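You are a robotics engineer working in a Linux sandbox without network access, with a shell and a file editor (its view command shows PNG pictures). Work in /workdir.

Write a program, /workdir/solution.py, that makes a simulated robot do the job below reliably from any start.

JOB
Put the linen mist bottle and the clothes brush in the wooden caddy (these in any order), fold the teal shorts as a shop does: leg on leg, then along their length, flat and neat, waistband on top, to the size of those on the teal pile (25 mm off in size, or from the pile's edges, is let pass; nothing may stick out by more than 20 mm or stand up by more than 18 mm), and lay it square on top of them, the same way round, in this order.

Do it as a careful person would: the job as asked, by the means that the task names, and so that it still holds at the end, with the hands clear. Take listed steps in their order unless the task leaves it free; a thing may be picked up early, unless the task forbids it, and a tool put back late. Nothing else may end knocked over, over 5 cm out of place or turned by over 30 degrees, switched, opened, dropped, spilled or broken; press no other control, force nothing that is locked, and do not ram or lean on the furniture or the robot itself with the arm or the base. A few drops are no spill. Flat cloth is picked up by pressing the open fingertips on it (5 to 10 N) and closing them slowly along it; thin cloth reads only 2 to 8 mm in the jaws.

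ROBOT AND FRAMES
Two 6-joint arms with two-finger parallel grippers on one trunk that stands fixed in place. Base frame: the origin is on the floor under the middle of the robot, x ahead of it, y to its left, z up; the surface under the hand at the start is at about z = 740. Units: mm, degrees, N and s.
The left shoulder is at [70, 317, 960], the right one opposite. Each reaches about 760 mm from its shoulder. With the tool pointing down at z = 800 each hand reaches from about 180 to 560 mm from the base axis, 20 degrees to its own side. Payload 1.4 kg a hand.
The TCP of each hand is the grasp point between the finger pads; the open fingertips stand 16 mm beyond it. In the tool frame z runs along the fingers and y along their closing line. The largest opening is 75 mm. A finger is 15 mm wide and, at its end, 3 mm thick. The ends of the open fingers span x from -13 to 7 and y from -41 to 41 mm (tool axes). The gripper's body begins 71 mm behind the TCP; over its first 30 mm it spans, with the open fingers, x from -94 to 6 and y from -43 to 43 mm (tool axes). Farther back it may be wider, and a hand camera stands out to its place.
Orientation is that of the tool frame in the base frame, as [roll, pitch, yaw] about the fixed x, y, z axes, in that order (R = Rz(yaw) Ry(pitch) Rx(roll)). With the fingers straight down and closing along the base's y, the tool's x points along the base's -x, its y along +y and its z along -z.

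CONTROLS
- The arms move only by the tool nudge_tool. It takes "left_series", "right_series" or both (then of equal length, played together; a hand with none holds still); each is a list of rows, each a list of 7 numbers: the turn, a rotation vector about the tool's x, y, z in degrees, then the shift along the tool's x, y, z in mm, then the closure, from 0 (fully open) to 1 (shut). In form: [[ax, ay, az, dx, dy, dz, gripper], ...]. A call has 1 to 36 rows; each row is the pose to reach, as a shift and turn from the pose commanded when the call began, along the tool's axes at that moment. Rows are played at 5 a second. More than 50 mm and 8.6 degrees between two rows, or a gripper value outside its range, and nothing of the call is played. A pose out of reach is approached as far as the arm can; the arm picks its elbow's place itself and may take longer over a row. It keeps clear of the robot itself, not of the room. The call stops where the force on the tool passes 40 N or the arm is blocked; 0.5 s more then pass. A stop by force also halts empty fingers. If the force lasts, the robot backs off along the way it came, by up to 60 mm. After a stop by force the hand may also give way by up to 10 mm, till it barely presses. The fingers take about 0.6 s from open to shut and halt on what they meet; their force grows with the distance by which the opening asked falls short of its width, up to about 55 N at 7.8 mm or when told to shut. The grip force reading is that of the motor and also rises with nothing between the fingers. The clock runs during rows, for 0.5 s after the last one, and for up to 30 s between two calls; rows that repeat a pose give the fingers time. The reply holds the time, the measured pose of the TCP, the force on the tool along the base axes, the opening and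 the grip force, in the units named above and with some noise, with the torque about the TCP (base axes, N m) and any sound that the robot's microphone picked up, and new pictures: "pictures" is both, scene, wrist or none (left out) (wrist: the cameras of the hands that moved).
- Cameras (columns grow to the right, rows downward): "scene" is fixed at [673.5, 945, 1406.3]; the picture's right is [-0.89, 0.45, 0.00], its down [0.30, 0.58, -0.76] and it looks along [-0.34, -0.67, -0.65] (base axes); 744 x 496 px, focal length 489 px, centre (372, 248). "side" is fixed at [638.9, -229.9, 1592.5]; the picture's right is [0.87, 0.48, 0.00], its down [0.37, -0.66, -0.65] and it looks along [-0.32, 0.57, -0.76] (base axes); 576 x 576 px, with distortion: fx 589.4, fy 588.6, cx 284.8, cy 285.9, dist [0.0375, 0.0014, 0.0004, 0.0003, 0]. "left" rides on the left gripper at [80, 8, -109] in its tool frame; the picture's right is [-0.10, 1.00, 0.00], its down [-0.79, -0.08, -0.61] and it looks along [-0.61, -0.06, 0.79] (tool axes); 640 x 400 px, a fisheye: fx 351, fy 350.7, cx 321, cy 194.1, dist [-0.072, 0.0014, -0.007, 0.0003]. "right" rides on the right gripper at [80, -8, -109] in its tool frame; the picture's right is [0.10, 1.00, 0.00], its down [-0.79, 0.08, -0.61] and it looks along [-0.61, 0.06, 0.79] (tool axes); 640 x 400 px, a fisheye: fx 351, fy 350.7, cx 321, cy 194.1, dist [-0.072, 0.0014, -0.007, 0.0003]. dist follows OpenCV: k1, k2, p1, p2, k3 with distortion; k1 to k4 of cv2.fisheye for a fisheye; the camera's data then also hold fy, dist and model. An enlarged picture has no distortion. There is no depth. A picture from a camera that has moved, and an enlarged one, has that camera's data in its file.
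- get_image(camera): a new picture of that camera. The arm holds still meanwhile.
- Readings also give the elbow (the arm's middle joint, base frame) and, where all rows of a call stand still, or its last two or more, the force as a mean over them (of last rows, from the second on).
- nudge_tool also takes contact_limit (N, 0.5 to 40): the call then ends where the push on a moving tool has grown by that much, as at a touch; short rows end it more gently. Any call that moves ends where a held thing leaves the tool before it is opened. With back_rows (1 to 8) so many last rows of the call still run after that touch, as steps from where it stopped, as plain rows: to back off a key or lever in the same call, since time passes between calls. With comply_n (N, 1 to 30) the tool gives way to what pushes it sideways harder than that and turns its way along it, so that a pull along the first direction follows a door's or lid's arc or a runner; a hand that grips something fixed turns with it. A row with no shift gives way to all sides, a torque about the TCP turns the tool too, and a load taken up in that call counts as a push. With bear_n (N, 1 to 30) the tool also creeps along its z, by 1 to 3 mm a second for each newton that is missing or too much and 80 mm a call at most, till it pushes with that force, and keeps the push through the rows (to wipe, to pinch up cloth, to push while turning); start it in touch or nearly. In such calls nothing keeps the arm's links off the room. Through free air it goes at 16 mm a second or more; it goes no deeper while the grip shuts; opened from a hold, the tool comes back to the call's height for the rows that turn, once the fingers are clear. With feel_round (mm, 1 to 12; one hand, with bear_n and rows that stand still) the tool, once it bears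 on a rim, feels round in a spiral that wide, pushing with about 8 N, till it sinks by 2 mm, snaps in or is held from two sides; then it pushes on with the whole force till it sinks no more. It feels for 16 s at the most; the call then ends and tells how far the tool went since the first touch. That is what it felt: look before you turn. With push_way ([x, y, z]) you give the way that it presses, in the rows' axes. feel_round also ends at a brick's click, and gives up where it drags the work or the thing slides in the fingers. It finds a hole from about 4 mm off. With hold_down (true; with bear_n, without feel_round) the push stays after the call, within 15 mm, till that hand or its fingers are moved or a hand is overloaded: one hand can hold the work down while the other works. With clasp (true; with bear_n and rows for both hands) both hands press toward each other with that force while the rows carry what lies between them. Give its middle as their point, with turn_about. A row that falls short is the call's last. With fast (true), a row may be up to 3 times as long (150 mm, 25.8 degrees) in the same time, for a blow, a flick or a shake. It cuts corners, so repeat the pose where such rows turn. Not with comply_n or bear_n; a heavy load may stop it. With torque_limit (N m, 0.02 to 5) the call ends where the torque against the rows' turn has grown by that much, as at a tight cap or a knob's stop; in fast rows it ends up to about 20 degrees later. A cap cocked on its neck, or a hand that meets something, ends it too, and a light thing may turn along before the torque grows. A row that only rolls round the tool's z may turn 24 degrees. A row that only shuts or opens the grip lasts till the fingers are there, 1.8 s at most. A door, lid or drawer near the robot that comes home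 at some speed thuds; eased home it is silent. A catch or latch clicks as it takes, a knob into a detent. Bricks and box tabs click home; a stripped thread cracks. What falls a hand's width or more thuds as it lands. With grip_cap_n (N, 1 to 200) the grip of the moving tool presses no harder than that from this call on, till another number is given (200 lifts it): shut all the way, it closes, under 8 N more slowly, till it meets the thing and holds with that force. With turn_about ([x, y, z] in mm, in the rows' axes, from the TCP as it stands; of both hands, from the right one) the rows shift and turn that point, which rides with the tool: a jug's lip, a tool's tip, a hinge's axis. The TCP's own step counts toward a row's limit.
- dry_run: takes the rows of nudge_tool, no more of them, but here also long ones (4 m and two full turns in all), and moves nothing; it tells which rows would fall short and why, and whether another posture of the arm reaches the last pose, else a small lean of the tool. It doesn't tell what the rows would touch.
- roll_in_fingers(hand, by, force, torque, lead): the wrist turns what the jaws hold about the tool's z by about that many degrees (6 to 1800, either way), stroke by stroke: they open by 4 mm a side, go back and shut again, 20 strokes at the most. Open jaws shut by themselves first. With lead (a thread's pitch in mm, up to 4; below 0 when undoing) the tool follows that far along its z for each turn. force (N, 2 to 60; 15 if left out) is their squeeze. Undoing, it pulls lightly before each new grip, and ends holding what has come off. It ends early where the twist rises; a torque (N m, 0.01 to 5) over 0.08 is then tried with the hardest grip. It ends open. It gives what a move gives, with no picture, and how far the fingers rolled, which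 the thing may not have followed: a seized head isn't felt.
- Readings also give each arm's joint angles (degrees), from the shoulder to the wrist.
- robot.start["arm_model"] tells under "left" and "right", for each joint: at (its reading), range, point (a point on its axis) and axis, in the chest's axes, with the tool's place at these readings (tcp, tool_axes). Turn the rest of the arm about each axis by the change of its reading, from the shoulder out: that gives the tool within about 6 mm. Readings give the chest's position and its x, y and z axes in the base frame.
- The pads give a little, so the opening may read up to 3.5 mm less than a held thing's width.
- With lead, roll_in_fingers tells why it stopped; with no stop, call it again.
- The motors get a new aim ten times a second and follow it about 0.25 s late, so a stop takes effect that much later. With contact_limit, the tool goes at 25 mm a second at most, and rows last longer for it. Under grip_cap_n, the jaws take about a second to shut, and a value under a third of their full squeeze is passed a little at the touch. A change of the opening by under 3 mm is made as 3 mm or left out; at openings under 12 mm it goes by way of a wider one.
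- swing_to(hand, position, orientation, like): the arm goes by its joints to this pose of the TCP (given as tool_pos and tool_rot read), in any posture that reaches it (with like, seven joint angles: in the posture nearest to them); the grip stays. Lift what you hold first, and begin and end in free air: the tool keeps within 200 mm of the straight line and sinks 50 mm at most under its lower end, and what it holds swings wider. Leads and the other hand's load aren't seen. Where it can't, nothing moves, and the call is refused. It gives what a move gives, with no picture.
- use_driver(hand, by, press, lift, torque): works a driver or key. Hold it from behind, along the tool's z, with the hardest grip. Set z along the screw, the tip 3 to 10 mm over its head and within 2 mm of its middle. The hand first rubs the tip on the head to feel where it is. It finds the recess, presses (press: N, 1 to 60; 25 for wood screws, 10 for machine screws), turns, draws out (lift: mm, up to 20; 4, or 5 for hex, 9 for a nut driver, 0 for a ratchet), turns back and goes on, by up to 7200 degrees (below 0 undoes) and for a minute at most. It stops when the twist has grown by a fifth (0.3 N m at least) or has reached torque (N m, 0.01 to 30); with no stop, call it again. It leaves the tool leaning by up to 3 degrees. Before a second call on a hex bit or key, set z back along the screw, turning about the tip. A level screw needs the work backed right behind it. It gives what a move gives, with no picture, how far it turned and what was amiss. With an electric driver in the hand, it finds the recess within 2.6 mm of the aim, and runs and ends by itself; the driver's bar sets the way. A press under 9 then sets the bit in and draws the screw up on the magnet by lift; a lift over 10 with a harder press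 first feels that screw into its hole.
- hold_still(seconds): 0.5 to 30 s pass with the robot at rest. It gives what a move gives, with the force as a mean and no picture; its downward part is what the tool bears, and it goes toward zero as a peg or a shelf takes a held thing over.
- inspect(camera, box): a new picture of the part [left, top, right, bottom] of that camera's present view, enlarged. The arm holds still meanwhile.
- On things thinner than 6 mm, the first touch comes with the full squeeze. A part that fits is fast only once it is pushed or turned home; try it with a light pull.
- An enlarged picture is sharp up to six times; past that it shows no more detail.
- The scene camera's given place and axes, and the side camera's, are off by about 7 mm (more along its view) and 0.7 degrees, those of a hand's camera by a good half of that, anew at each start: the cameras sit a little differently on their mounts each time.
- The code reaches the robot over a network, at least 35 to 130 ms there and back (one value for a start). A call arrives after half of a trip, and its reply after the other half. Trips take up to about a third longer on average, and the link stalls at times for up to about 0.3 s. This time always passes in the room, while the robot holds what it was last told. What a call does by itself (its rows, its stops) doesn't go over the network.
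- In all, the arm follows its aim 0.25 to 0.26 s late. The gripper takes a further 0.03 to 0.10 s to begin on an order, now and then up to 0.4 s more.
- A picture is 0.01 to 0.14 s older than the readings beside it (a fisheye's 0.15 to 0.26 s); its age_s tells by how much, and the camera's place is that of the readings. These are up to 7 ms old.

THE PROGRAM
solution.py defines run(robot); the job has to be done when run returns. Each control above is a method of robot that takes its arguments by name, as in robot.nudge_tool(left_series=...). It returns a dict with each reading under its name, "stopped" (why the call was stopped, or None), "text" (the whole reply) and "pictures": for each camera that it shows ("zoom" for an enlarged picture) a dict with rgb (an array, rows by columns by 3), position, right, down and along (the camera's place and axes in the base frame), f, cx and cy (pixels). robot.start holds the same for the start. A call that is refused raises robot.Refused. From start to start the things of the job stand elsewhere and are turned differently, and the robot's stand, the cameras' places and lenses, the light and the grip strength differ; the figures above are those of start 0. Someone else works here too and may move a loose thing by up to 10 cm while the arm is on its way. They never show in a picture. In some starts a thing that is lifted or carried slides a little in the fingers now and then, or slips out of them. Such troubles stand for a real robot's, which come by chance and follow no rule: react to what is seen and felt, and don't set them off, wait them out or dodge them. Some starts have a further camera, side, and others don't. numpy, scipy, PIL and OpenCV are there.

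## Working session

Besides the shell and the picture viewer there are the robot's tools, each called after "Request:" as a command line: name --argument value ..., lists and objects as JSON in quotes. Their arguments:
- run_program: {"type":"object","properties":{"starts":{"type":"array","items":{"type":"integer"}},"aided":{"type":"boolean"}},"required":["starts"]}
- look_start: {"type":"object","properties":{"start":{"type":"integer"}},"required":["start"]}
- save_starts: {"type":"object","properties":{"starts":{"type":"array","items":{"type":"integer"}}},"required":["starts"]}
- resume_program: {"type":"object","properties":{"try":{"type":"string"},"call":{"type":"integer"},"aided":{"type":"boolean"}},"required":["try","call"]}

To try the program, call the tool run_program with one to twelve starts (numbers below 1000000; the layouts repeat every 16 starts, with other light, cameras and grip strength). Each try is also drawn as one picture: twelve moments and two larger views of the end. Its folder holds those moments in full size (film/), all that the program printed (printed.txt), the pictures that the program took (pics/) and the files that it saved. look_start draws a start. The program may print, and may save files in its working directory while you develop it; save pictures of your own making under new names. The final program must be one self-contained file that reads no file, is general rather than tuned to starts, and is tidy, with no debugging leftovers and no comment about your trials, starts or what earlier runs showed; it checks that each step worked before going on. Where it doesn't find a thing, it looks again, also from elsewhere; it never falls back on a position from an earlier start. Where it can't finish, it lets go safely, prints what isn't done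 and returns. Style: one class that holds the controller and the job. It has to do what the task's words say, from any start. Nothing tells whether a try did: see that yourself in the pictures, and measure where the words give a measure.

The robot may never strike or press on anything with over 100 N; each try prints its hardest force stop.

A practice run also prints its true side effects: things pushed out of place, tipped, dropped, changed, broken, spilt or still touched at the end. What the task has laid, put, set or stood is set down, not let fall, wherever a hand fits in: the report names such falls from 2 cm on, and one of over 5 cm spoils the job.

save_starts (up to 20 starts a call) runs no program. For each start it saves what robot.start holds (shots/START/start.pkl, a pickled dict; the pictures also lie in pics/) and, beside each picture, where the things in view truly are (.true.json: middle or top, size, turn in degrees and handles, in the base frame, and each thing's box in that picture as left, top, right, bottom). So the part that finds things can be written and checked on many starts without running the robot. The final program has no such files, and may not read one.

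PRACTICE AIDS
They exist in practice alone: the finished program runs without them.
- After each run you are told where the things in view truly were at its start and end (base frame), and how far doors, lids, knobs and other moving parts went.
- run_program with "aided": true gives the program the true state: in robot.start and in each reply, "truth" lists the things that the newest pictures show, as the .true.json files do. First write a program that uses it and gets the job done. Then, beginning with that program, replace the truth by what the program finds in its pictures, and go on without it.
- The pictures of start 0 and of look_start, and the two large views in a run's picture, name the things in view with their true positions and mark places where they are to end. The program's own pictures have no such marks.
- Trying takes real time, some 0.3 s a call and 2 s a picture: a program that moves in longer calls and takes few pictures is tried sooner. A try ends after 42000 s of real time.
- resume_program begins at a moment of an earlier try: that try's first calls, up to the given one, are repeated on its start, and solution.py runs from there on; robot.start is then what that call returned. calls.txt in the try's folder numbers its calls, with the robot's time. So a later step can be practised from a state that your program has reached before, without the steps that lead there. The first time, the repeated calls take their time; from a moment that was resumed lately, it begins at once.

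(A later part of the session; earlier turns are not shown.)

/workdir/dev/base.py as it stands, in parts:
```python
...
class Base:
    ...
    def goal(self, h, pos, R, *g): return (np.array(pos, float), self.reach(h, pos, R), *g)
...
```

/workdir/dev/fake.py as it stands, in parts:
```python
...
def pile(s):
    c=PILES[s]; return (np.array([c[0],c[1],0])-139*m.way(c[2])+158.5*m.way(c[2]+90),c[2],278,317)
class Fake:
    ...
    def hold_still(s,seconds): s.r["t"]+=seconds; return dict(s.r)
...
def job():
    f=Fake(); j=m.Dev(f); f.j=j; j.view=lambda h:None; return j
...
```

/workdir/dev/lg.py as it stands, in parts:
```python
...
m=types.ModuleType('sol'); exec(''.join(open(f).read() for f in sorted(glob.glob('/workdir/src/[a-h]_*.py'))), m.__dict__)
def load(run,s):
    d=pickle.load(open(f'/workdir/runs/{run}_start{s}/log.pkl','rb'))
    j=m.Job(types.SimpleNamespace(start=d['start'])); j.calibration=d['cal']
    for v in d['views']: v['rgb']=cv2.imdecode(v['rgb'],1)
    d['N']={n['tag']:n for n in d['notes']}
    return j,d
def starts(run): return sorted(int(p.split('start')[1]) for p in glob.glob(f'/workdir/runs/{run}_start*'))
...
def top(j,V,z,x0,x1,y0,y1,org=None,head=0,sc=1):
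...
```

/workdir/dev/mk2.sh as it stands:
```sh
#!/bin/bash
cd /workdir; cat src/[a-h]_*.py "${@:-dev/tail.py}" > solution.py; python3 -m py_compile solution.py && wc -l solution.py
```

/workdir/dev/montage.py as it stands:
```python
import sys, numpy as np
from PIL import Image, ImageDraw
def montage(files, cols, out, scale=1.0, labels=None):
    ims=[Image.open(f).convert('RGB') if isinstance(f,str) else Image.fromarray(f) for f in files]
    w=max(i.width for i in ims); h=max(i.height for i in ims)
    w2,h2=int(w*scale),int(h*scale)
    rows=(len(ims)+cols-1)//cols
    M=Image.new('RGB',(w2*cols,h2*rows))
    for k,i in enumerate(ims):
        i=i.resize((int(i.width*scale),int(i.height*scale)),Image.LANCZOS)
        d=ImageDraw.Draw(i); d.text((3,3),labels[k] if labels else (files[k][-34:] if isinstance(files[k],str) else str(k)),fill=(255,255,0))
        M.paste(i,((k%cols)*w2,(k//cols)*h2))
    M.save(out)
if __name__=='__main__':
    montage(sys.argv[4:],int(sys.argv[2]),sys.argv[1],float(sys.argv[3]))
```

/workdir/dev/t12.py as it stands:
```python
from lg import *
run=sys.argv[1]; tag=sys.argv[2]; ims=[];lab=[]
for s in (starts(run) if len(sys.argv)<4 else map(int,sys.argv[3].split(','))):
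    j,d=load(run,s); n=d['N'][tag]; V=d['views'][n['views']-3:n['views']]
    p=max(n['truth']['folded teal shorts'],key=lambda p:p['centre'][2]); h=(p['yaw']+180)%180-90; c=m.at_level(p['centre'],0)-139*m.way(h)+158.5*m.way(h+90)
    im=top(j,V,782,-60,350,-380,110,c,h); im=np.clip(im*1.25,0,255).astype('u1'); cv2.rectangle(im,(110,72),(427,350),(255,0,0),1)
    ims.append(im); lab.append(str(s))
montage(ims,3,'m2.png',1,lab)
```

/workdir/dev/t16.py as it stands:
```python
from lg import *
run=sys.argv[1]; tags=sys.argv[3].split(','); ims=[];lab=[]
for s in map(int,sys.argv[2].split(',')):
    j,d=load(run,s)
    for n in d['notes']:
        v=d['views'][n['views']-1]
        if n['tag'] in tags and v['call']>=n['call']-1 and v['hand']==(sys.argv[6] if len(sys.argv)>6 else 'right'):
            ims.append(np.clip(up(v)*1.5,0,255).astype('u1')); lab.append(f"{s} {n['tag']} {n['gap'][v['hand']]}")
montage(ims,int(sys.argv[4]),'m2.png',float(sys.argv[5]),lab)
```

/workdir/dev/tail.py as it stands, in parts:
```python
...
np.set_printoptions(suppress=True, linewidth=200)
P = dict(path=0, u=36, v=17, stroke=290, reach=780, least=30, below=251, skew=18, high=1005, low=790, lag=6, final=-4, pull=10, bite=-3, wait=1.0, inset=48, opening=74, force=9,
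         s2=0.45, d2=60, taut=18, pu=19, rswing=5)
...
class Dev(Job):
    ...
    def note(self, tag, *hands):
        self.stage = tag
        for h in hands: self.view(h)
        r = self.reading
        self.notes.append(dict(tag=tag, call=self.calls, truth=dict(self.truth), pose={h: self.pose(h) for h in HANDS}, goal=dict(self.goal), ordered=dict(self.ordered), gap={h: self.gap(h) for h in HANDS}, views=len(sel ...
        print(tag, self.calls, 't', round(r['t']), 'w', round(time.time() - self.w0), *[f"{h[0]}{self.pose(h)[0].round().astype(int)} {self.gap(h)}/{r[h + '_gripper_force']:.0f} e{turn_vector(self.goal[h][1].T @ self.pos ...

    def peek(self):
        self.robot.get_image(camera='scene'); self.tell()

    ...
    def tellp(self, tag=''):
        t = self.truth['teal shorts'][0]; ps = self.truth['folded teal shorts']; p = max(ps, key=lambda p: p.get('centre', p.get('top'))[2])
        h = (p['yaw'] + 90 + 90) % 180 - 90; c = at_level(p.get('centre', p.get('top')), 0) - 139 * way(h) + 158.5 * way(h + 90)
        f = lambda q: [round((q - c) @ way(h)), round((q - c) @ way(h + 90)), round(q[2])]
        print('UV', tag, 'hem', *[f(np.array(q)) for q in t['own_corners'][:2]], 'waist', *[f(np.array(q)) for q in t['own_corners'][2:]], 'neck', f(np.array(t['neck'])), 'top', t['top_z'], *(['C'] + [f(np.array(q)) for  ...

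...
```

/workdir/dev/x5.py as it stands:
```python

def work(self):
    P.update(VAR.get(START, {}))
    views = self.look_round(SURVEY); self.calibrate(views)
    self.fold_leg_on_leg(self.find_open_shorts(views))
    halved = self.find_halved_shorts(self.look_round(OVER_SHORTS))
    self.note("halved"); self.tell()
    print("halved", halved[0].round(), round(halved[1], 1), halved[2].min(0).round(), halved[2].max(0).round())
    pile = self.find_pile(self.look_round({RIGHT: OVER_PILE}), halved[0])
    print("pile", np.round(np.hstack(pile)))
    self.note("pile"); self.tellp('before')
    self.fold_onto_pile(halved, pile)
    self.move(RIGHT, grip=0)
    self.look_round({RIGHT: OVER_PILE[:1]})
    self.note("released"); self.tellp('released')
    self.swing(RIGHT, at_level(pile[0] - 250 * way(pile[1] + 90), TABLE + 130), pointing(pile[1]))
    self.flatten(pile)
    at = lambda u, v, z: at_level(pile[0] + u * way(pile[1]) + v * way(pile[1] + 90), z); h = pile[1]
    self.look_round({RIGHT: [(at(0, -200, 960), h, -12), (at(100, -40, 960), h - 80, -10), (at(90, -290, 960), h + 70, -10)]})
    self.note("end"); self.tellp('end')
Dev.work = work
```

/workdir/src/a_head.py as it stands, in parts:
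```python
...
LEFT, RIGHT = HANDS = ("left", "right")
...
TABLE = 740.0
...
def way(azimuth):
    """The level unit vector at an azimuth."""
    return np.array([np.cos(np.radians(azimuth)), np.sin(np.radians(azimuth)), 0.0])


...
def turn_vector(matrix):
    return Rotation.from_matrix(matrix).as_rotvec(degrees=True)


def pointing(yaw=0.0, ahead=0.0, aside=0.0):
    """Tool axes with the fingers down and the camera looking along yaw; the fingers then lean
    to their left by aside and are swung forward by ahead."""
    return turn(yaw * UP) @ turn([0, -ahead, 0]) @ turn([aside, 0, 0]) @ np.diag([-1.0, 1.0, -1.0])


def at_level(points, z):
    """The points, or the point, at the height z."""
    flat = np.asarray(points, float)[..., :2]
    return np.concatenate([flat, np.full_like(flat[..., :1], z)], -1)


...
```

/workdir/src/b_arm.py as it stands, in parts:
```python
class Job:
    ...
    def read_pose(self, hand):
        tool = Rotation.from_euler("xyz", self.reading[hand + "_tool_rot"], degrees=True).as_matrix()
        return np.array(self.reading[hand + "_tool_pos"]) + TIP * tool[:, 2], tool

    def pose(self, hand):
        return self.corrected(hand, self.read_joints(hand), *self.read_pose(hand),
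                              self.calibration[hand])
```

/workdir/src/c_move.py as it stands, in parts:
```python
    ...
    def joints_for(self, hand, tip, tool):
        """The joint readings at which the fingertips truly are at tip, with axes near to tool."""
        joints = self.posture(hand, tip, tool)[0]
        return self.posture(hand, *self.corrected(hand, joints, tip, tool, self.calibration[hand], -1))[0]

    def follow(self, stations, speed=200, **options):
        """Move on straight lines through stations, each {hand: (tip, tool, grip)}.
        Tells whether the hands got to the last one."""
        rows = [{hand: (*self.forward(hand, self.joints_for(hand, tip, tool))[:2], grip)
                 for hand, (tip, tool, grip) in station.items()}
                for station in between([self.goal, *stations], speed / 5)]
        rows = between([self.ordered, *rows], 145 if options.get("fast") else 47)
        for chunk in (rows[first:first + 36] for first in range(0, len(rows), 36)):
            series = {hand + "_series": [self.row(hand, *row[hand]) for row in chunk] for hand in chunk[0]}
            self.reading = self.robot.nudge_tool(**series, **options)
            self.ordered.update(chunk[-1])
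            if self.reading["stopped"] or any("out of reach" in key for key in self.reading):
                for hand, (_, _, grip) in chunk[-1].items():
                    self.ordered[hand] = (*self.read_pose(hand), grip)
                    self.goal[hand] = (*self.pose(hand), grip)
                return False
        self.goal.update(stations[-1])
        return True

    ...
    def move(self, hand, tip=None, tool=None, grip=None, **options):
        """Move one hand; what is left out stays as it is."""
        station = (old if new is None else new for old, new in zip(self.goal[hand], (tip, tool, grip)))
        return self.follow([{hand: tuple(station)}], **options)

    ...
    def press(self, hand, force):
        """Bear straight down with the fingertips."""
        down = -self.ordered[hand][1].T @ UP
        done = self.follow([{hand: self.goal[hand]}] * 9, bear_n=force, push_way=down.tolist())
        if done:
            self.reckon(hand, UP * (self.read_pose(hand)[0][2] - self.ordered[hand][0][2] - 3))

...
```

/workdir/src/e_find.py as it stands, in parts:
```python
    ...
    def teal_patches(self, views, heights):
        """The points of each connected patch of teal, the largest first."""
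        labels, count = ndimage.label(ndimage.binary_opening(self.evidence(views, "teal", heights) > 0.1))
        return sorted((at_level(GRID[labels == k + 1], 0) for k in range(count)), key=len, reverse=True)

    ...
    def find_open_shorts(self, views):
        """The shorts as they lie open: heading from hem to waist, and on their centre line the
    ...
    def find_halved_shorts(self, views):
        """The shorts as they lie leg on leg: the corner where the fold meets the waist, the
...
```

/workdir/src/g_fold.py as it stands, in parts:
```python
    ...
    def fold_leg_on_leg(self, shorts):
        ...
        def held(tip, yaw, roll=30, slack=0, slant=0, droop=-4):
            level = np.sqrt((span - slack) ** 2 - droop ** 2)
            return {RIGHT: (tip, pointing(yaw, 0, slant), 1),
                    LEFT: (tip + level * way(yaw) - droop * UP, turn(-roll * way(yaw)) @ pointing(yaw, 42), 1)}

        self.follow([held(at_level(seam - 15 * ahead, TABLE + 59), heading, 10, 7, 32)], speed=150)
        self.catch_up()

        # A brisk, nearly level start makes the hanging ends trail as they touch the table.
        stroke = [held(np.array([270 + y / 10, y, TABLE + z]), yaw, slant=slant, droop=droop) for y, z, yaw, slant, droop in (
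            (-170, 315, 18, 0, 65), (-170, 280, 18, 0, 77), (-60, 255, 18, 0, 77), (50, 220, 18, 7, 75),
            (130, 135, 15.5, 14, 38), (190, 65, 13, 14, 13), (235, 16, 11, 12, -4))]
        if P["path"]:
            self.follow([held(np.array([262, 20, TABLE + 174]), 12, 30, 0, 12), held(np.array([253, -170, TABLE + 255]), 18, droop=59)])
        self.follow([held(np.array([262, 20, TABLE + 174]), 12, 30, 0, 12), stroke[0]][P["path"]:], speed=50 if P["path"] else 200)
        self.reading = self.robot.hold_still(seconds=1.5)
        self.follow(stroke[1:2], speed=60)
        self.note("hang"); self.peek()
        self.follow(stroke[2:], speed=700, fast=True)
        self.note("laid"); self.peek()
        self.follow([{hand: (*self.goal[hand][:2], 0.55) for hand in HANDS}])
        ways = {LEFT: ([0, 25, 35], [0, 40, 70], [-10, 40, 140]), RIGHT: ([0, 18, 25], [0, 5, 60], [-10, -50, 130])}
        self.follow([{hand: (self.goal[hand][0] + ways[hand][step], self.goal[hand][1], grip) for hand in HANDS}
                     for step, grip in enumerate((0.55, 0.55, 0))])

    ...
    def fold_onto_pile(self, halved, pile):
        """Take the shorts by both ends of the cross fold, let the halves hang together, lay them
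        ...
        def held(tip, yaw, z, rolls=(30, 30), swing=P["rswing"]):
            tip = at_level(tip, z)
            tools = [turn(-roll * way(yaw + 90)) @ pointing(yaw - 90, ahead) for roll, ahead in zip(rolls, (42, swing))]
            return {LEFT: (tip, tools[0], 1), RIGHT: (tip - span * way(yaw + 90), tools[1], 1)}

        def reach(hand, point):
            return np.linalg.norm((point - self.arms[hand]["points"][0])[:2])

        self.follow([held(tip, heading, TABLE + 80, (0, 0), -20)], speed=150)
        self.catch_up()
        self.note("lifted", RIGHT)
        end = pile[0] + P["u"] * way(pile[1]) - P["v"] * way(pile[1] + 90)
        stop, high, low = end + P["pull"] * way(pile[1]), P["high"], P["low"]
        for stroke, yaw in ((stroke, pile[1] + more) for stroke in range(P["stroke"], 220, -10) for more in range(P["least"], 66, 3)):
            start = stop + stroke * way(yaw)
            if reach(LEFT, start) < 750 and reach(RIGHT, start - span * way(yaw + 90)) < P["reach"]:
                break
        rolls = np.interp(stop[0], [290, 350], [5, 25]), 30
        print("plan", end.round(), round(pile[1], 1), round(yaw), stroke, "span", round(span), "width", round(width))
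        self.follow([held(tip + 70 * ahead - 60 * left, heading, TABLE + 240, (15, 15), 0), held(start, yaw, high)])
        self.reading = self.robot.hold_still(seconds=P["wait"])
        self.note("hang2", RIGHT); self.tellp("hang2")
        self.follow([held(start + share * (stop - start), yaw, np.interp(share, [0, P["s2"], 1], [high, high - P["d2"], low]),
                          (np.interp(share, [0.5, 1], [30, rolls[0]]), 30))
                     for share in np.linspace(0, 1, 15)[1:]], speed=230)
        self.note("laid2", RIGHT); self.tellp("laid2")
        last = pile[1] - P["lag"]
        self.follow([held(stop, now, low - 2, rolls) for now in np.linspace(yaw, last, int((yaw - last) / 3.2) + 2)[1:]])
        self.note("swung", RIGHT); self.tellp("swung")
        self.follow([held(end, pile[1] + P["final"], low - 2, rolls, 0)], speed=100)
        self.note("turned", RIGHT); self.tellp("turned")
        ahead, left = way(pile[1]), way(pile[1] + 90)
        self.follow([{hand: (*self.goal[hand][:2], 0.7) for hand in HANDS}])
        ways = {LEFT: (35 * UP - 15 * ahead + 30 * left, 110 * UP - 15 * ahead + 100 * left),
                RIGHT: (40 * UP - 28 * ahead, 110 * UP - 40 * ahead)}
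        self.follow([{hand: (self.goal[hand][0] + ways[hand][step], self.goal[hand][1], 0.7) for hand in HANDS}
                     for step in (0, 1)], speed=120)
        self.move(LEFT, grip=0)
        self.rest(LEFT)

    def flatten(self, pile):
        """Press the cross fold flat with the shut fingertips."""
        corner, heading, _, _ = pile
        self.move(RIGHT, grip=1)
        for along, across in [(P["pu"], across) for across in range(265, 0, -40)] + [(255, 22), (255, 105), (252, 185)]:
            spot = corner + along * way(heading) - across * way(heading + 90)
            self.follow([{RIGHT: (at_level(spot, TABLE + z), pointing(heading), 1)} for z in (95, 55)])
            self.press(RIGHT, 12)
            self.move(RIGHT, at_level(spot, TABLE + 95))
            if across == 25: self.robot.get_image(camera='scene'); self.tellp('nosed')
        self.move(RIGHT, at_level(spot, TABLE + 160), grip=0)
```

```bash
cd /workdir; cat > dev/t21.py <<'E'
import sys,re,glob,ast,numpy as np
run=sys.argv[1]
for s in sorted(int(p.split('start')[1]) for p in glob.glob(f'/workdir/runs/{run}_start*')):
    L=open(f'/workdir/runs/{run}_start{s}/log.txt').read().split('\n'); out=[str(s)]
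    T=[np.array(ast.literal_eval(l[5:l.index(']]')+2])) for l in L if l.startswith('TRUE')]
    if T: c=T[-1]; out.append(f"F1 hem{c[0,:2]-c[1,:2]} w{c[3,1]-c[2,1]}")
    out+=[re.search(r'(?:l|r)\[[^]]*\] (\S+) e[^]]*\] r\[[^]]*\] (\S+)',l).group(2 if k else 1) for k,l in enumerate(x for x in L if x.startswith('pleat'))]
    out+=[l[l.index(']')+1:].replace('span ','').replace('width ','') for l in L if l.startswith('plan')]
    out+=['tops',*[re.search(r'top (\d+)',l).group(1) for l in L if re.match('UV (rel|nosed|end)',l)]]
    print(*out)
    for l in L:
        if l.startswith('UV end'): print('    ',re.sub(r' top \S+| pile.*|,','',l[7:]))
        if re.search('SHORT|Error|MOVED|REFUSED',l) or ('STOP' in l and 'held thing' not in l): print('    ',l[:150])
E
python3 dev/t21.py 056; cd dev; python3 t12.py 056 end
```

```text
0 F1 hem[-7  5] w3 8.3/30 6.8/27  -8.8 42 290 203 273 tops 815 806 804
     hem [216 -290 773] [190 -300 774] waist [272 -203 790] [267 -197 775] neck [269 -9 777] C [8 -8 789] [-3 -262 776] [216 -290 773] [269 -9 777]
1 F1 hem[-8  0] w-1 8.0/35 7.0/35  11.1 41 290 202 272 tops 809 807 807
     hem [195 -321 776] [171 -322 771] waist [264 -210 790] [269 -206 775] neck [274 -19 778] C [274 -19 778] [19 -11 782] [-11 -256 777] [195 -321 776]
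2 F1 hem[-9  9] w4 8.6/44 6.7/36  5.8 36 290 202 276 tops 823 812 812
     hem [189 -297 774] [175 -292 773] waist [244 -215 782] [246 -194 774] neck [256 -18 780] C [256 -18 780] [13 -9 793] [-27 -255 773] [189 -297 774]
3 F1 hem[1 3] w14 8.0/32 7.0/31  8.0 44 290 206 275 tops 819 805 804
     hem [189 -293 774] [165 -284 774] waist [257 -216 782] [261 -188 774] neck [264 -21 783] C [265 -15 776] [1 -5 790] [-16 -251 792] [189 -293 774]
4 F1 hem[-2  2] w14 7.2/58 7.2/37  14.9 45 290 200 273 tops 825 806 805
     hem [194 -295 774] [159 -285 774] waist [260 -206 782] [263 -180 774] neck [262 -10 787] C [262 -8 777] [-2 -9 791] [-18 -253 782] [194 -295 774]
5 F1 hem[-9  7] w2 7.7/26 6.6/25  -8.1 31 290 203 273 tops 810 803 803
     hem [206 -304 766] [183 -313 773] waist [263 -211 791] [262 -199 774] neck [274 -19 779] C [23 -10 787] [-7 -260 783] [206 -304 766] [274 -19 779]
7 F1 hem[-1 -7] w3 8.6/41 6.5/32  -9.9 20 290 200 271 tops 810 800 800
     hem [179 -313 773] [160 -294 774] waist [258 -214 791] [260 -211 776] neck [280 -21 776] C [30 6 785] [-23 -242 778] [179 -313 773] [280 -21 776]
9 F1 hem[-3  3] w5 7.0/37 6.5/27  12.6 43 290 205 275 tops 813 809 809
     hem [215 -297 768] [201 -299 773] waist [259 -217 796] [261 -207 775] neck [271 -26 780] C [271 -26 780] [19 -13 787] [-2 -254 778] [215 -297 768]
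12 F1 hem[-8  5] w0 8.6/42 6.9/33  7.8 38 290 211 280 tops 814 809 808
       SHORT 124 turned left  row 1 (row 1: the arm can't take that pose from this posture; short by 0.0 mm and 4.0 degrees)
     hem [183 -324 769] [166 -314 773] waist [263 -228 794] [264 -226 777] neck [273 -36 778] C [273 -36 778] [19 -25 788] [-16 -266 780] [183 -324 769]
14 F1 hem[-9  7] w7 8.4/56 6.3/28  -16.6 40 240 204 272 tops 816 803 805
     hem [219 -271 773] [202 -273 774] waist [276 -207 783] [253 -197 774] neck [273 -16 775] C [6 -9 788] [6 -268 785] [219 -271 773] [273 -16 775]
```

View /workdir/dev/m2.png

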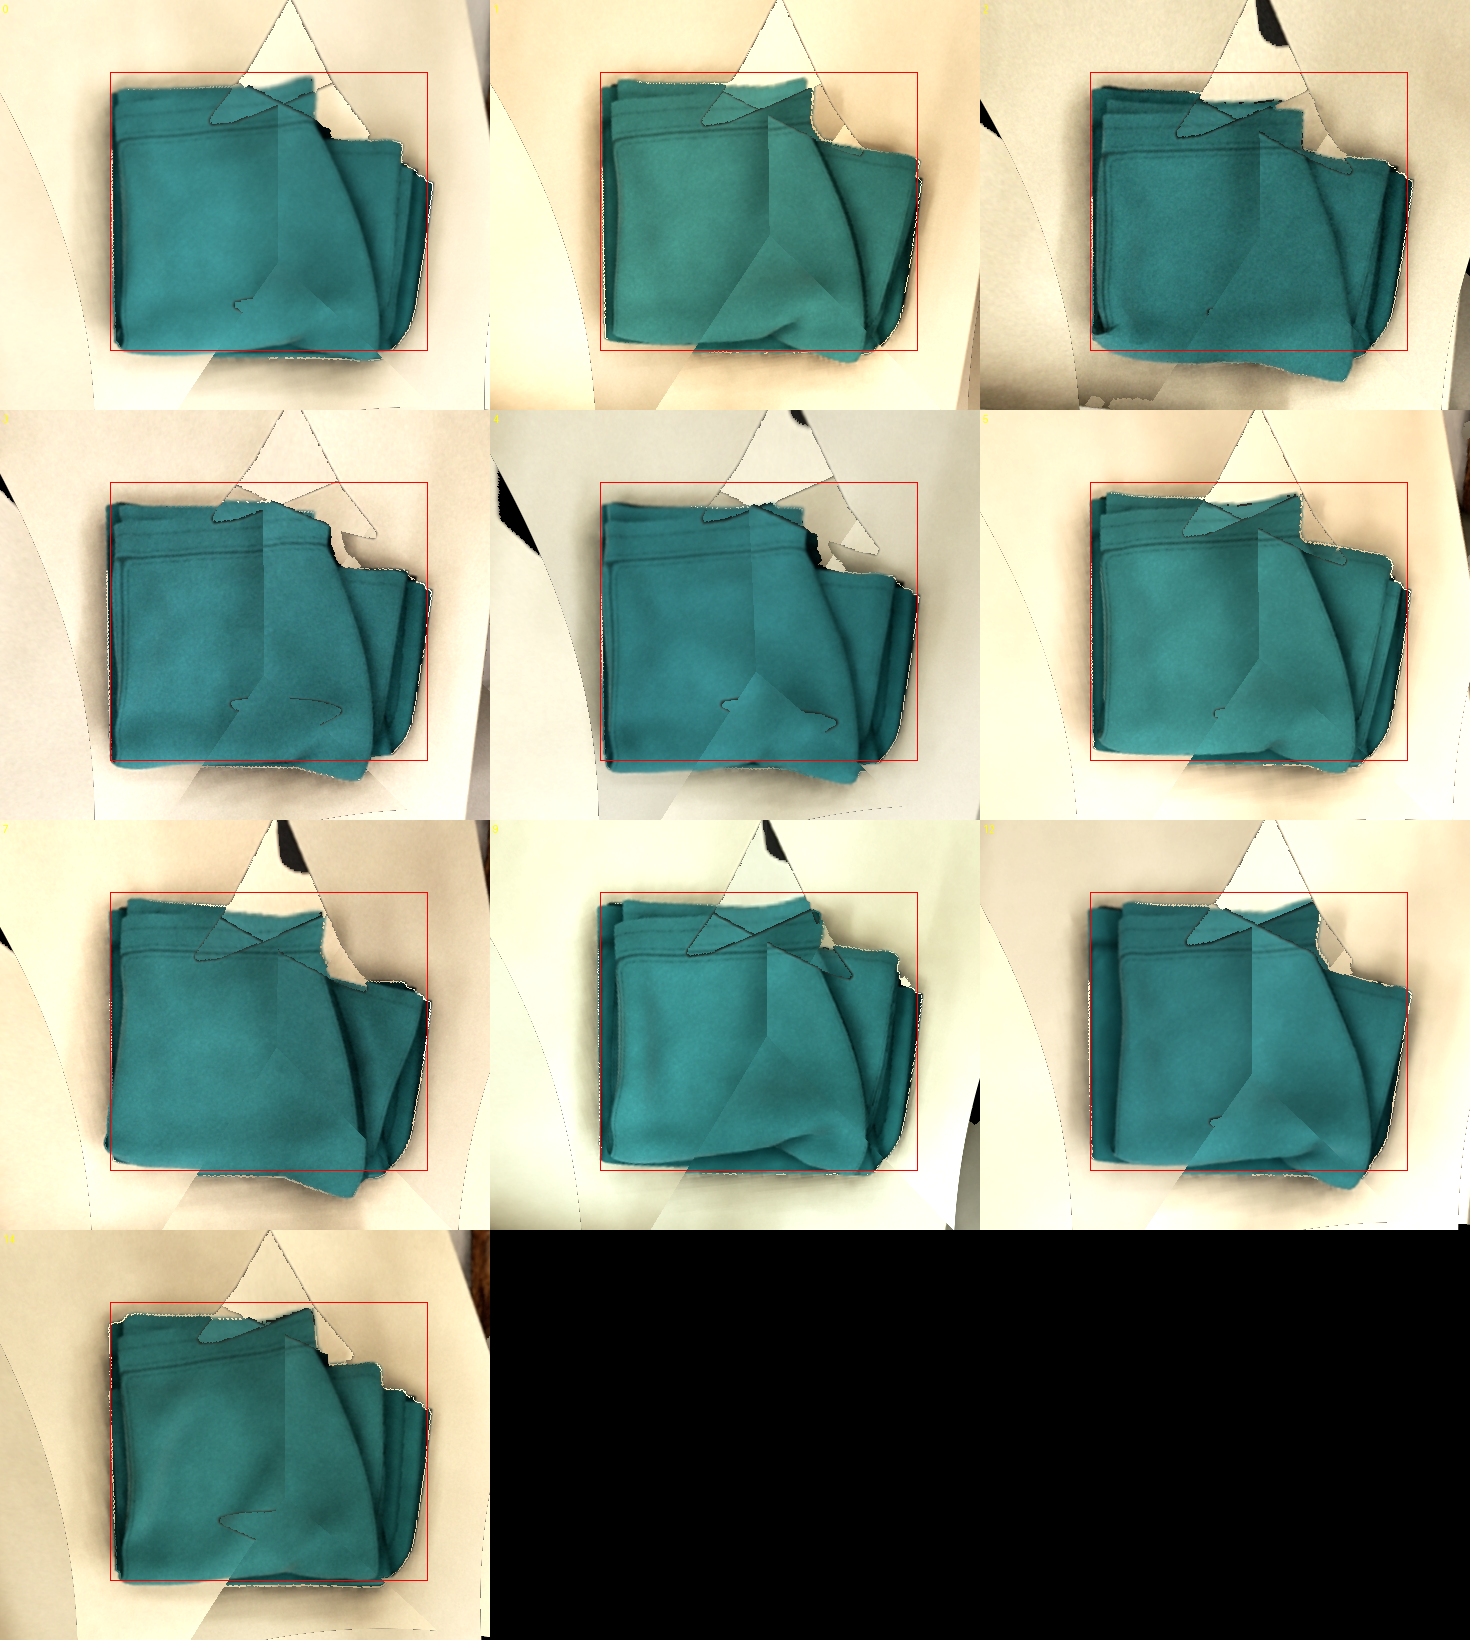

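```bash
cd /workdir; cp -r src src_056
```

```text
(no output)
```

```bash
cd /workdir; grep -hE "^halved \[" runs/056_start*/log.txt; cd dev; cat > t22.py <<'E'
from lg import *
run=sys.argv[1]; ims=[]
for s in map(int,sys.argv[2].split(',')):
    j,d=load(run,s); n=d['N']['halved']; V=d['views'][n['views']-5:n['views']]
    sh=j.find_open_shorts(d['views'][:12]); P=j.teal_patches(d['views'][:12],(m.CLOTH,))[0]
    a=(sh[3]-P)@m.way(sh[0]); b=(sh[3]-P)@m.way(sh[0]+90)
    c,h,C=j.find_halved_shorts(V)
    L=(10,60,120,180,240,270,300,360,420,460)
    print(s,'open outer',[int(b[abs(a-l)<3].max()) for l in L],'inner',[int(abs(b[abs(a-l)<3]).min()) for l in L], int(a.max()))
    print(s,'half outer',[int(C[abs(C[:,0]-l)<3,1].max()) for l in L],'inner',[int(C[abs(C[:,0]-l)<3,1].min()) for l in L])
    im=top(j,V,746,-510,30,-340,40,c,h,1.3); im=np.clip(im*1.3,0,255).astype('u1')
    q=np.column_stack([b,a])[b>0]; mk=np.zeros(im.shape[:2],'u1'); mk[((q[:,1]+30)*1.3).astype(int),((q[:,0]+40)*1.3).astype(int)]=1; mk=cv2.morphologyEx(mk,cv2.MORPH_CLOSE,np.ones((5,5),'u1'))
    cv2.drawContours(im,cv2.findContours(mk,cv2.RETR_EXTERNAL,cv2.CHAIN_APPROX_NONE)[0],-1,(255,0,0),1); ims.append(im)
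montage(ims,3,'m2.png',1,sys.argv[2].split(','))
E
python3 t22.py 056 0,1,4
```

```text
halved [720. 327.   0.] -1.4 [-19.  -7.] [481. 302.]
halved [718. 333.   0.] 0.6 [-18.  -5.] [476. 301.]
halved [719. 324.   0.] -3.2 [-22.  -7.] [470. 316.]
halved [716. 328.   0.] -1.2 [-16.  -6.] [479. 298.]
halved [732. 332.   0.] -2.3 [-18.  -4.] [484. 305.]
halved [719. 327.   0.] -1.3 [-18.  -5.] [474. 304.]
halved [722. 328.   0.] -1.7 [-19.  -7.] [474. 302.]
halved [720. 329.   0.] -1.3 [-19.  -7.] [479. 302.]
halved [720. 333.   0.] 1.8 [-17.  -3.] [476. 301.]
halved [722. 332.   0.] -2.1 [-20.  -6.] [483. 304.]
0 open outer [196, 214, 242, 267, 281, 285, 299, 308, 314, 316] inner [0, 0, 0, 0, 0, 0, 13, 23, 29, 34] 476
0 half outer [193, 210, 237, 259, 272, 275, 288, 295, 298, 301] inner [1, 0, 5, 5, -3, -6, 1, 11, 16, 19]
1 open outer [194, 210, 242, 265, 281, 283, 299, 307, 314, 316] inner [0, 0, 0, 0, 0, 0, 13, 23, 29, 33] 474
1 half outer [190, 207, 235, 258, 271, 275, 289, 294, 299, 299] inner [2, 0, 5, 2, -2, -4, 5, 14, 21, 23]
4 open outer [197, 213, 244, 268, 281, 285, 301, 308, 314, 316] inner [0, 0, 0, 0, 0, 0, 14, 23, 30, 34] 475
4 half outer [195, 211, 239, 261, 274, 277, 290, 296, 298, 301] inner [0, 0, 6, 6, -3, -6, 6, 14, 20, 21]
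```

View /workdir/dev/m2.png

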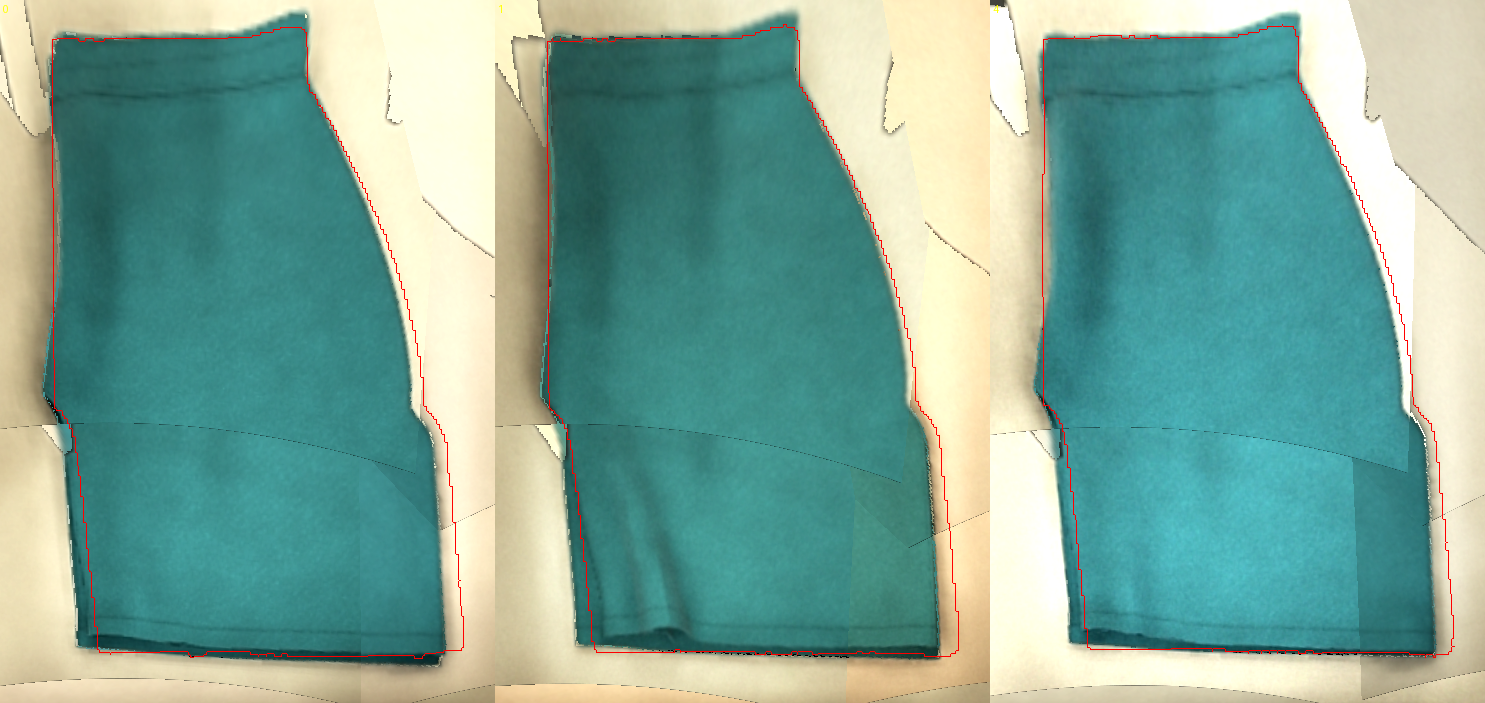

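```bash
cd /workdir/dev; grep -E "^(pleat|lifted|hang2|laid2|swung|turned|UV)" ../runs/056_start14/log.txt | cut -c1-170; python3 t16.py 056 14,0 lifted,hang2,turned 3 0.75; ls ../runs/056_start14/film | head -20
```

```text
UV before hem [-311, 160, 742] [-301, 156, 747] waist [127, 392, 763] [119, 396, 745] neck [78, 574, 747] top 768.0 pile [ 481. -204.] -18.0
pleat 101 t 119 w 920 l[470 303 745] 8.4/56 e[-1 -2  0] r[ 400 -450  960] 75.0/0 e[0 0 0]
pleat 108 t 134 w 1275 l[470 303 745] 8.4/56 e[-1 -2  0] r[442 118 748] 6.3/28 e[-1  3 -1]
lifted 111 t 138 w 1343 l[469 297 816] 8.4/55 e[ 0 -1  0] r[464 106 815] 6.3/27 e[  7   6 -20]
hang2 115 t 145 w 1513 l[ 697  -88 1009] 8.1/54 e[ -7 -20   2] r[ 820 -212  990] 6.0/27 e[-42 -24   4]
UV hang2 hem [394, 65, 819] [382, 55, 830] waist [372, 142, 809] [339, 114, 791] neck [209, 228, 777] top 1027.0 pile [ 481. -204.] -18.0
laid2 118 t 150 w 1653 l[ 522 -244  805] 8.1/54 e[  1 -13  -1] r[ 638 -385  791] 5.1/60 e[-3  3  2]
UV laid2 hem [308, -60, 741] [290, -63, 741] waist [323, 57, 755] [304, 45, 742] neck [159, 154, 746] top 831.0 pile [ 481. -204.] -18.0
swung 121 t 156 w 1838 l[ 511 -246  800] 7.8/52 e[-6 -4  2] r[ 450 -419  792] 5.1/60 e[-2  6 -2]
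UV swung hem [224, -269, 770] [208, -271, 774] waist [272, -211, 792] [262, -195, 774] neck [274, -18, 782] top 827.0 pile [ 481. -204.] -18.0
turned 124 t 158 w 1897 l[ 504 -245  800] 7.8/52 e[-3 -4  3] r[ 444 -420  793] 5.1/60 e[-1  5 -1]
UV turned hem [219, -271, 773] [202, -273, 774] waist [267, -214, 793] [257, -199, 774] neck [272, -21, 783] top 825.0 pile [ 481. -204.] -18.0
UV released hem [219, -271, 773] [202, -273, 774] waist [265, -211, 796] [258, -199, 776] neck [271, -19, 781] top 816.0 pile [ 481. -204.] -18.0
UV nosed hem [219, -271, 773] [202, -273, 774] waist [261, -213, 797] [257, -199, 776] neck [268, -20, 784] top 803.0 pile [ 481. -204.] -18.0
UV end hem [219, -271, 773] [202, -273, 774] waist [276, -207, 783] [253, -197, 774] neck [273, -16, 775] top 805.0 C [6, -9, 788] [6, -268, 785] [219, -271, 773] [273, -
00_0s.png
01_17s.png
02_37s.png
03_54s.png
04_76s.png
05_83s.png
06_101s.png
07_121s.png
08_150s.png
09_176s.png
10_207s.png
11_233s.png
```

View /workdir/dev/m2.png

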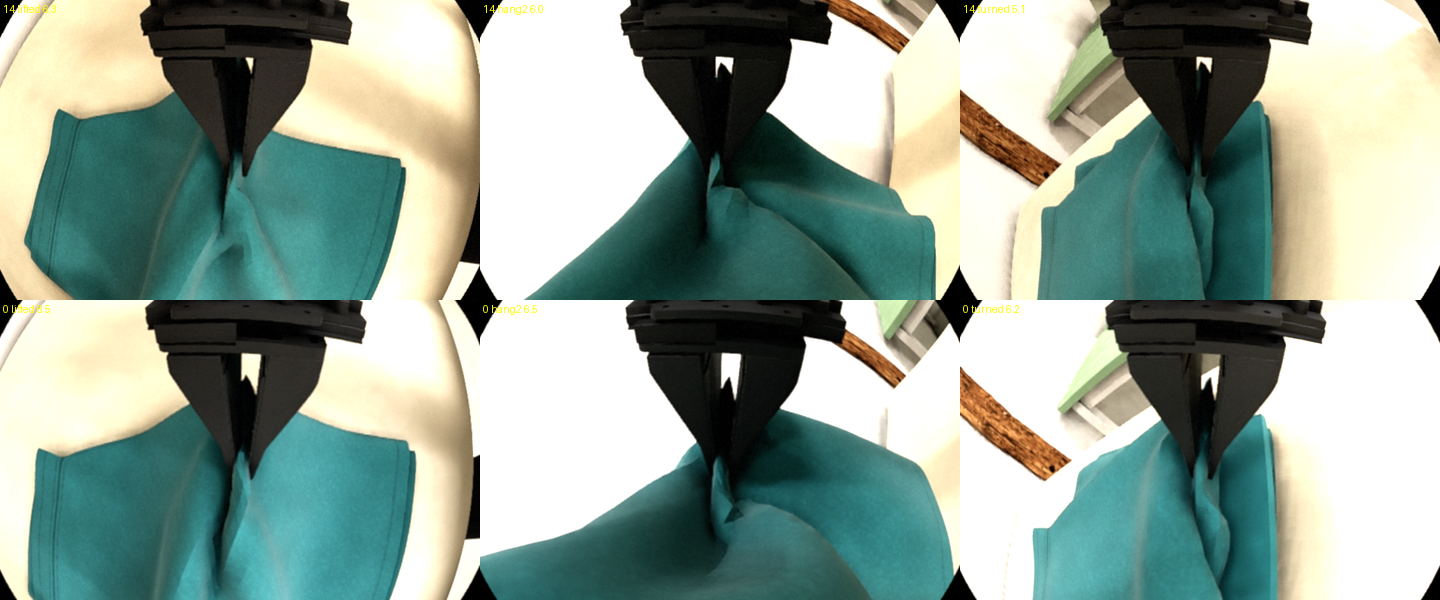

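```bash
cd /workdir/dev; cat > t18.py <<'E'
from lg import *
run=sys.argv[1]
print('lateral of (hemT, waistT, neck) right of L tip; then along; span, hand line yaw vs pile')
for s in starts(run):
    d=pickle.load(open(f'/workdir/runs/{run}_start{s}/log.pkl','rb')); N={n['tag']:n for n in d['notes']}; out=[]
    pl=[n for n in d['notes'] if n['tag']=='pleat'][-1]
    for tag in ['pleat']+sys.argv[2].split(','):
        n=pl if tag=='pleat' else N[tag]; t=(N['halved'] if tag=='pleat' else n)['truth']['teal shorts'][0]
        L,R=n['pose']['left'][0],n['pose']['right'][0]; e=m.at_level(R-L,0); sp=np.linalg.norm(e); e/=sp; f=np.cross(m.UP,e)
        C=np.array([t['own_corners'][1],t['own_corners'][2],t['neck']])-L
        out.append(f"{tag[:4]} {sp:.0f} {(C@e).round().astype(int)}")
    print(s,*out,(C@f).round().astype(int))
E
python3 t18.py 056 hang2,laid2,swung,turned;  python3 t18.py 053 hang2,laid2,swung,turned
```

```text
lateral of (hemT, waistT, neck) right of L tip; then along; span, hand line yaw vs pile
0 plea 185 [292 134 -60] hang 196 [268 188  -2] laid 194 [265 174 -15] swun 194 [264 164 -30] turn 195 [265 165 -28] [166 238 231]
1 plea 184 [288 130 -59] hang 188 [283 176 -10] laid 188 [278 167 -19] swun 189 [280 157 -32] turn 189 [282 163 -25] [144 235 237]
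2 plea 180 [289 130 -64] hang 187 [261 162 -29] laid 193 [242 168 -21] swun 191 [243 158 -38] turn 192 [251 168 -28] [160 224 213]
3 plea 185 [294 134 -61] hang 206 [265 182   6] laid 199 [257 177 -14] swun 195 [248 168 -24] turn 195 [251 176 -16] [144 231 227]
4 plea 179 [290 133 -63] hang 195 [259 168 -25] laid 194 [263 164 -27] swun 192 [247 154 -40] turn 193 [250 162 -33] [142 238 224]
5 plea 185 [293 128 -65] hang 190 [277 193  10] laid 189 [252 179 -10] swun 190 [273 165 -25] turn 190 [274 168 -22] [158 235 236]
7 plea 182 [291 125 -68] hang 186 [236 188   3] laid 190 [261 179  -9] swun 189 [258 164 -28] turn 190 [260 170 -22] [146 239 240]
9 plea 187 [297 137 -58] hang 195 [266 197  12] laid 187 [247 183   0] swun 188 [262 170 -17] turn 188 [264 175 -13] [170 228 231]
12 plea 193 [309 127 -62] hang 190 [252 203  16] laid 197 [271 185   3] swun 197 [274 175 -16] turn 197 [276 180 -10] [144 245 240]
14 plea 186 [296 135 -54] hang 175 [245 196  11] laid 183 [222 186  -5] swun 184 [236 175 -18] turn 185 [239 179 -14] [171 235 237]
lateral of (hemT, waistT, neck) right of L tip; then along; span, hand line yaw vs pile
0 plea 189 [280 156 -40] hang 202 [253 188  15] laid 204 [207 186  -7] swun 202 [252 174 -20] turn 204 [263 187  -5] [162 233 249]
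1 plea 176 [274 151 -38] hang 185 [268 179 -13] laid 186 [260 181 -10] swun 187 [259 175 -21] turn 188 [264 185 -10] [137 226 241]
2 plea 186 [277 149 -41] hang 188 [279 168 -19] laid 197 [271 176 -13] swun 194 [267 165 -26] turn 193 [274 174 -16] [155 232 241]
3 plea 194 [287 150 -46] hang 209 [284 210  35] laid 195 [271 194   1] swun 194 [269 177 -17] turn 197 [274 184 -10] [159 239 245]
4 plea 201 [289 166 -24] hang 206 [277 212  29] laid 211 [281 201  10] swun 211 [275 197   5] turn 211 [284 202  11] [168 236 248]
7 plea 190 [288 151 -43] hang 195 [289 194  11] laid 198 [286 183  -3] swun 197 [283 172 -22] turn 198 [287 179 -15] [144 237 241]
12 plea 179 [276 148 -42] hang 188 [286 190   4] laid 192 [266 176 -10] swun 189 [277 162 -31] turn 189 [283 171 -21] [153 243 244]
14 plea 195 [295 150 -40] hang 187 [222 203  15] laid 199 [253 191   0] swun 199 [244 175 -20] turn 200 [254 188  -7] [156 238 238]
```

```bash
cd /workdir/dev; python3 - <<'E'
from lg import *
j,d=load('056',12)
for c,r in d['trail']:
    if 119<=c<=126: print(c,r['t'],r['left_tool_pos'],r['left_tool_rot'],r['left_joint angles'],r['left_finger_gap'],r['left_contact_force'],r['right_contact_force'])
n=d['N']['turned']; print(n['call'],n['ordered']['left'][0],m.Rotation.from_matrix(n['ordered']['left'][1]).as_euler('xyz',degrees=True), j.joints_for('left',*n['goal']['left'][:2]), j.arms['left']['range'].T)
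E
sed -n '122,125p' ../runs/056_start12/calls.txt | cut -c1-400
```

```text
119 155.0 [416.5, -265.8, 816.3] [138.6, 39.0, 64.2] [59.9, 64.0, 0.0, 61.1, 0.6, 88.9, -40.0] 7.9 [2.0, -2.8, 0.1] [5.8, 1.2, -1.0]
121 155.9 [405.9, -269.6, 817.3] [138.5, 39.4, 65.0] [61.2, 63.3, 0.0, 62.3, -0.2, 90.4, -38.6] 7.9 [3.3, -4.2, -0.1] [-2.3, 8.1, 2.5]
122 157.1 [405.6, -269.9, 817.6] [138.6, 39.4, 65.0] [61.2, 63.4, 0.0, 62.2, -0.1, 90.4, -38.6] 7.9 [3.5, -5.2, -0.1] [-0.4, 6.9, 1.7]
124 163.2 [406.8, -271.1, 819.7] [138.0, 39.7, 64.6] [61.2, 63.4, 0.0, 62.1, -0.5, 90.4, -38.6] 22.8 [-1.9, 2.9, 0.2] [0.3, -0.2, 0.3]
125 165.5 [372.2, -163.3, 913.4] [138.3, 39.4, 65.2] [58.5, 30.3, 0.0, 98.9, -3.9, 88.5, -40.0] 22.8 [2.9, -6.6, -2.1] [0.8, -0.5, -2.6]
126 166.7 [371.5, -162.1, 912.2] [138.9, 39.1, 65.4] [58.4, 30.2, 0.0, 98.8, -3.2, 88.4, -40.2] 74.6 [-0.1, -1.5, -2.0] [0.7, 0.3, -2.6]
123 [ 407.53026941 -271.96223988  806.22636019] [141.78453326  38.27525346  67.81944934] [ 61.17512119  62.22299596  62.80553333   3.05482261  90.63521277 -37.59878595] [[-148.  -88.    2.  -88.    2. -118.]
 [ 173.  118.  175.   88.  178.  118.]]
122 157.1 s hold_still
123 157.2 s get_image
124 163.2 s nudge_tool
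125 165.5 s nudge_tool
```

```bash
cd /workdir; python3 - <<'E'
s=open('src/c_move.py').read()
s=s.replace('''            if self.reading["stopped"] or any("out of reach" in key for key in self.reading):
''','''            short = max(np.linalg.norm(self.read_pose(hand)[0] - tip) for hand, (tip, _, _) in chunk[-1].items())
            if self.reading["stopped"] or short > 12 and any("out of reach" in key for key in self.reading):
''')
open('src/c_move.py','w').write(s)
s=open('src/g_fold.py').read()
a=s.index('        if P["path"]:'); b=s.index('        self.reading = self.robot.hold_still(seconds=1.5)')
s=s[:a]+'''        self.follow([held(np.array([262, 20, TABLE + 174]), 12, 30, 0, 12), stroke[0]])
'''+s[b:]
s=s.replace('self.note("hang"); self.peek()','self.note("hang")').replace('self.note("laid"); self.peek()','self.note("laid")')
s=s.replace('''stop, high, low = end + P["pull"] * way(pile[1]), P["high"], P["low"]''','''stop, high, low = end + P["pull"] * way(pile[1]) - P["shift"] * way(pile[1] + 90), P["high"], P["low"]''')
a=s.index('        last = pile[1] - P["lag"]'); b=s.index('        self.note("turned"')
s=s[:a]+'''        last = pile[1] - P["lag"]
        self.follow([held(stop + np.interp(now - last, [0, P["arc"]], [P["shift"], 0]) * way(pile[1] + 90), now, low - 2, rolls,
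                          np.interp(now - last, [0, 25], [P["fswing"], P["rswing"]]))
                     for now in np.linspace(yaw, last, int((yaw - last) / 3.2) + 2)[1:]])
        self.note("swung", RIGHT); self.tellp("swung")
        self.follow([held(end, pile[1] + P["final"], low - 2, rolls, P["fswing"])], speed=100)
'''+s[b:]
a=s.index('        for along, across in [')
s=s[:a]+'''        tops = []
        for along, across in [(P["pu"], across) for across in range(265, 0, -40)] + [(P["pu"] - 8, across) for across in range(15, 280, 38)] + [(255, 22), (252, 185)]:
            spot = corner + along * way(heading) - across * way(heading + 90)
            self.follow([{RIGHT: (at_level(spot, TABLE + z), pointing(heading), 1)} for z in (95, 55)])
            self.press(RIGHT, 12); z = self.pose(RIGHT)[0][2]
            self.move(RIGHT, at_level(spot, TABLE + 95))
            self.robot.get_image(camera='side' if 'side' in self.robot.start['pictures'] else 'right'); self.robot.get_image(camera='right'); tops.append(f"{self.truth['teal shorts'][0]['top_z'] - 800:.0f}")
        print('TOPS', *tops)
        self.move(RIGHT, at_level(spot, TABLE + 160), grip=0)
'''
s=s.replace("""self.robot.get_image(camera='side' if 'side' in self.robot.start['pictures'] else 'right'); ""","")
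open('src/g_fold.py','w').write(s)
s=open('dev/tail.py').read()
s=s.replace('path=0, u=36, v=17','shift=0, arc=18, fswing=-20, u=34, v=14').replace('inset=48','inset=25').replace('final=-4','final=-2').replace('skew=18','skew=12').replace('below=251','below=254').replace('pu=19','pu=17')
open('dev/tail.py','w').write(s)
s=open('dev/t21.py').read()
s=s.replace("        if re.search('SHORT","        if l.startswith('TOPS'): print('    ',l)\n        if re.search('SHORT")
open('dev/t21.py','w').write(s)
E
cat > dev/var.py <<'E'

F = dict(shift=40, lag=1, final=0)
VAR = {1: F, 3: F, 7: F, 14: F, 4: F, 2: F}
E
dev/mk2.sh dev/tail.py dev/var.py dev/x5.py; cd dev; cat > t15.py <<'E'
from fake import *
A=np.array
cloth=A([[a,b] for a in range(0,480,2) for b in range(0,276,2)])
for s,sh in ((2,40),(0,0),(3,40),(14,40),(14,0)):
    j=job(); j.tellp=lambda *a:None; j.gap=lambda h:max(8,j.reading[h+'_finger_gap']); m.P['shift']=sh
    j.note=lambda tag,*h:print(tag,*[m.turn_vector(j.goal[h][1].T @ j.pose(h)[1]).round().astype(int) for h in m.HANDS],round(max(np.linalg.norm(j.goal[h][0]-j.pose(h)[0]) for h in m.HANDS)),end='; ')
    j.fold_onto_pile((A([720,328,0.]),-1,cloth),pile(s)); print()
E
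python3 t15.py
```

```text
1022 solution.py
pleat [0 0 0] [0 0 0] 3; pleat [0 0 0] [0 0 0] 3; lifted [0 0 0] [  6   2 -12] 3; plan [ 285. -279.    0.] 6 36 290 span 243 width 272
hang2 [-2 -6  0] [-13 -12   2] 3; laid2 [ 1 -3  0] [0 0 0] 3; swung [0 0 0] [0 0 0] 3; turned [0 0 0] [0 0 0] 3; 
pleat [0 0 0] [0 0 0] 3; pleat [0 0 0] [0 0 0] 3; lifted [0 0 0] [  6   2 -12] 3; plan [ 478. -250.    0.] -10 38 250 span 243 width 272
hang2 [ -9 -21   2] [-40 -36   7] 3; laid2 [  0 -10   0] [-2 -4  0] 3; swung [-3 -2  1] [0 0 0] 3; turned [-1  0  0] [0 0 0] 3; 
pleat [0 0 0] [0 0 0] 3; pleat [0 0 0] [0 0 0] 3; lifted [0 0 0] [  6   2 -12] 3; plan [ 459. -297.    0.] 7 58 290 span 243 width 272
hang2 [ -2 -17   0] [-41 -55  -3] 7; laid2 [ 20 -36  -5] [ -5 -24   0] 3; swung [-5 -7  1] [0 0 0] 3; turned [-4 -7  1] [0 0 0] 3; 
pleat [0 0 0] [0 0 0] 3; pleat [0 0 0] [0 0 0] 3; lifted [0 0 0] [  6   2 -12] 3; plan [ 509. -228.    0.] -18 42 230 span 243 width 272
hang2 [ -8 -24   1] [-47 -45  -3] 8; laid2 [  2 -16  -1] [ -5 -11   1] 3; swung [-8 -2  1] [0 0 0] 3; turned [-4 -1  1] [0 0 0] 3; 
pleat [0 0 0] [0 0 0] 3; pleat [0 0 0] [0 0 0] 3; lifted [0 0 0] [  6   2 -12] 3; plan [ 509. -228.    0.] -18 45 230 span 243 width 272
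hang2 [ -6 -18   1] [-31 -49  11] 25; laid2 [  1 -12  -1] [ -7 -13   1] 3; swung [-8 -2  1] [0 0 0] 3; turned [-4 -1  1] [0 0 0] 3; 
```

```bash
cd /workdir; cat > dev/var.py <<'E'

F = dict(shift=40, lag=1, final=0)
VAR = {1: F, 5: F, 7: F, 9: F, 4: F, 2: F}
E
dev/mk2.sh dev/tail.py dev/var.py dev/x5.py
```

```text
1022 solution.py
```

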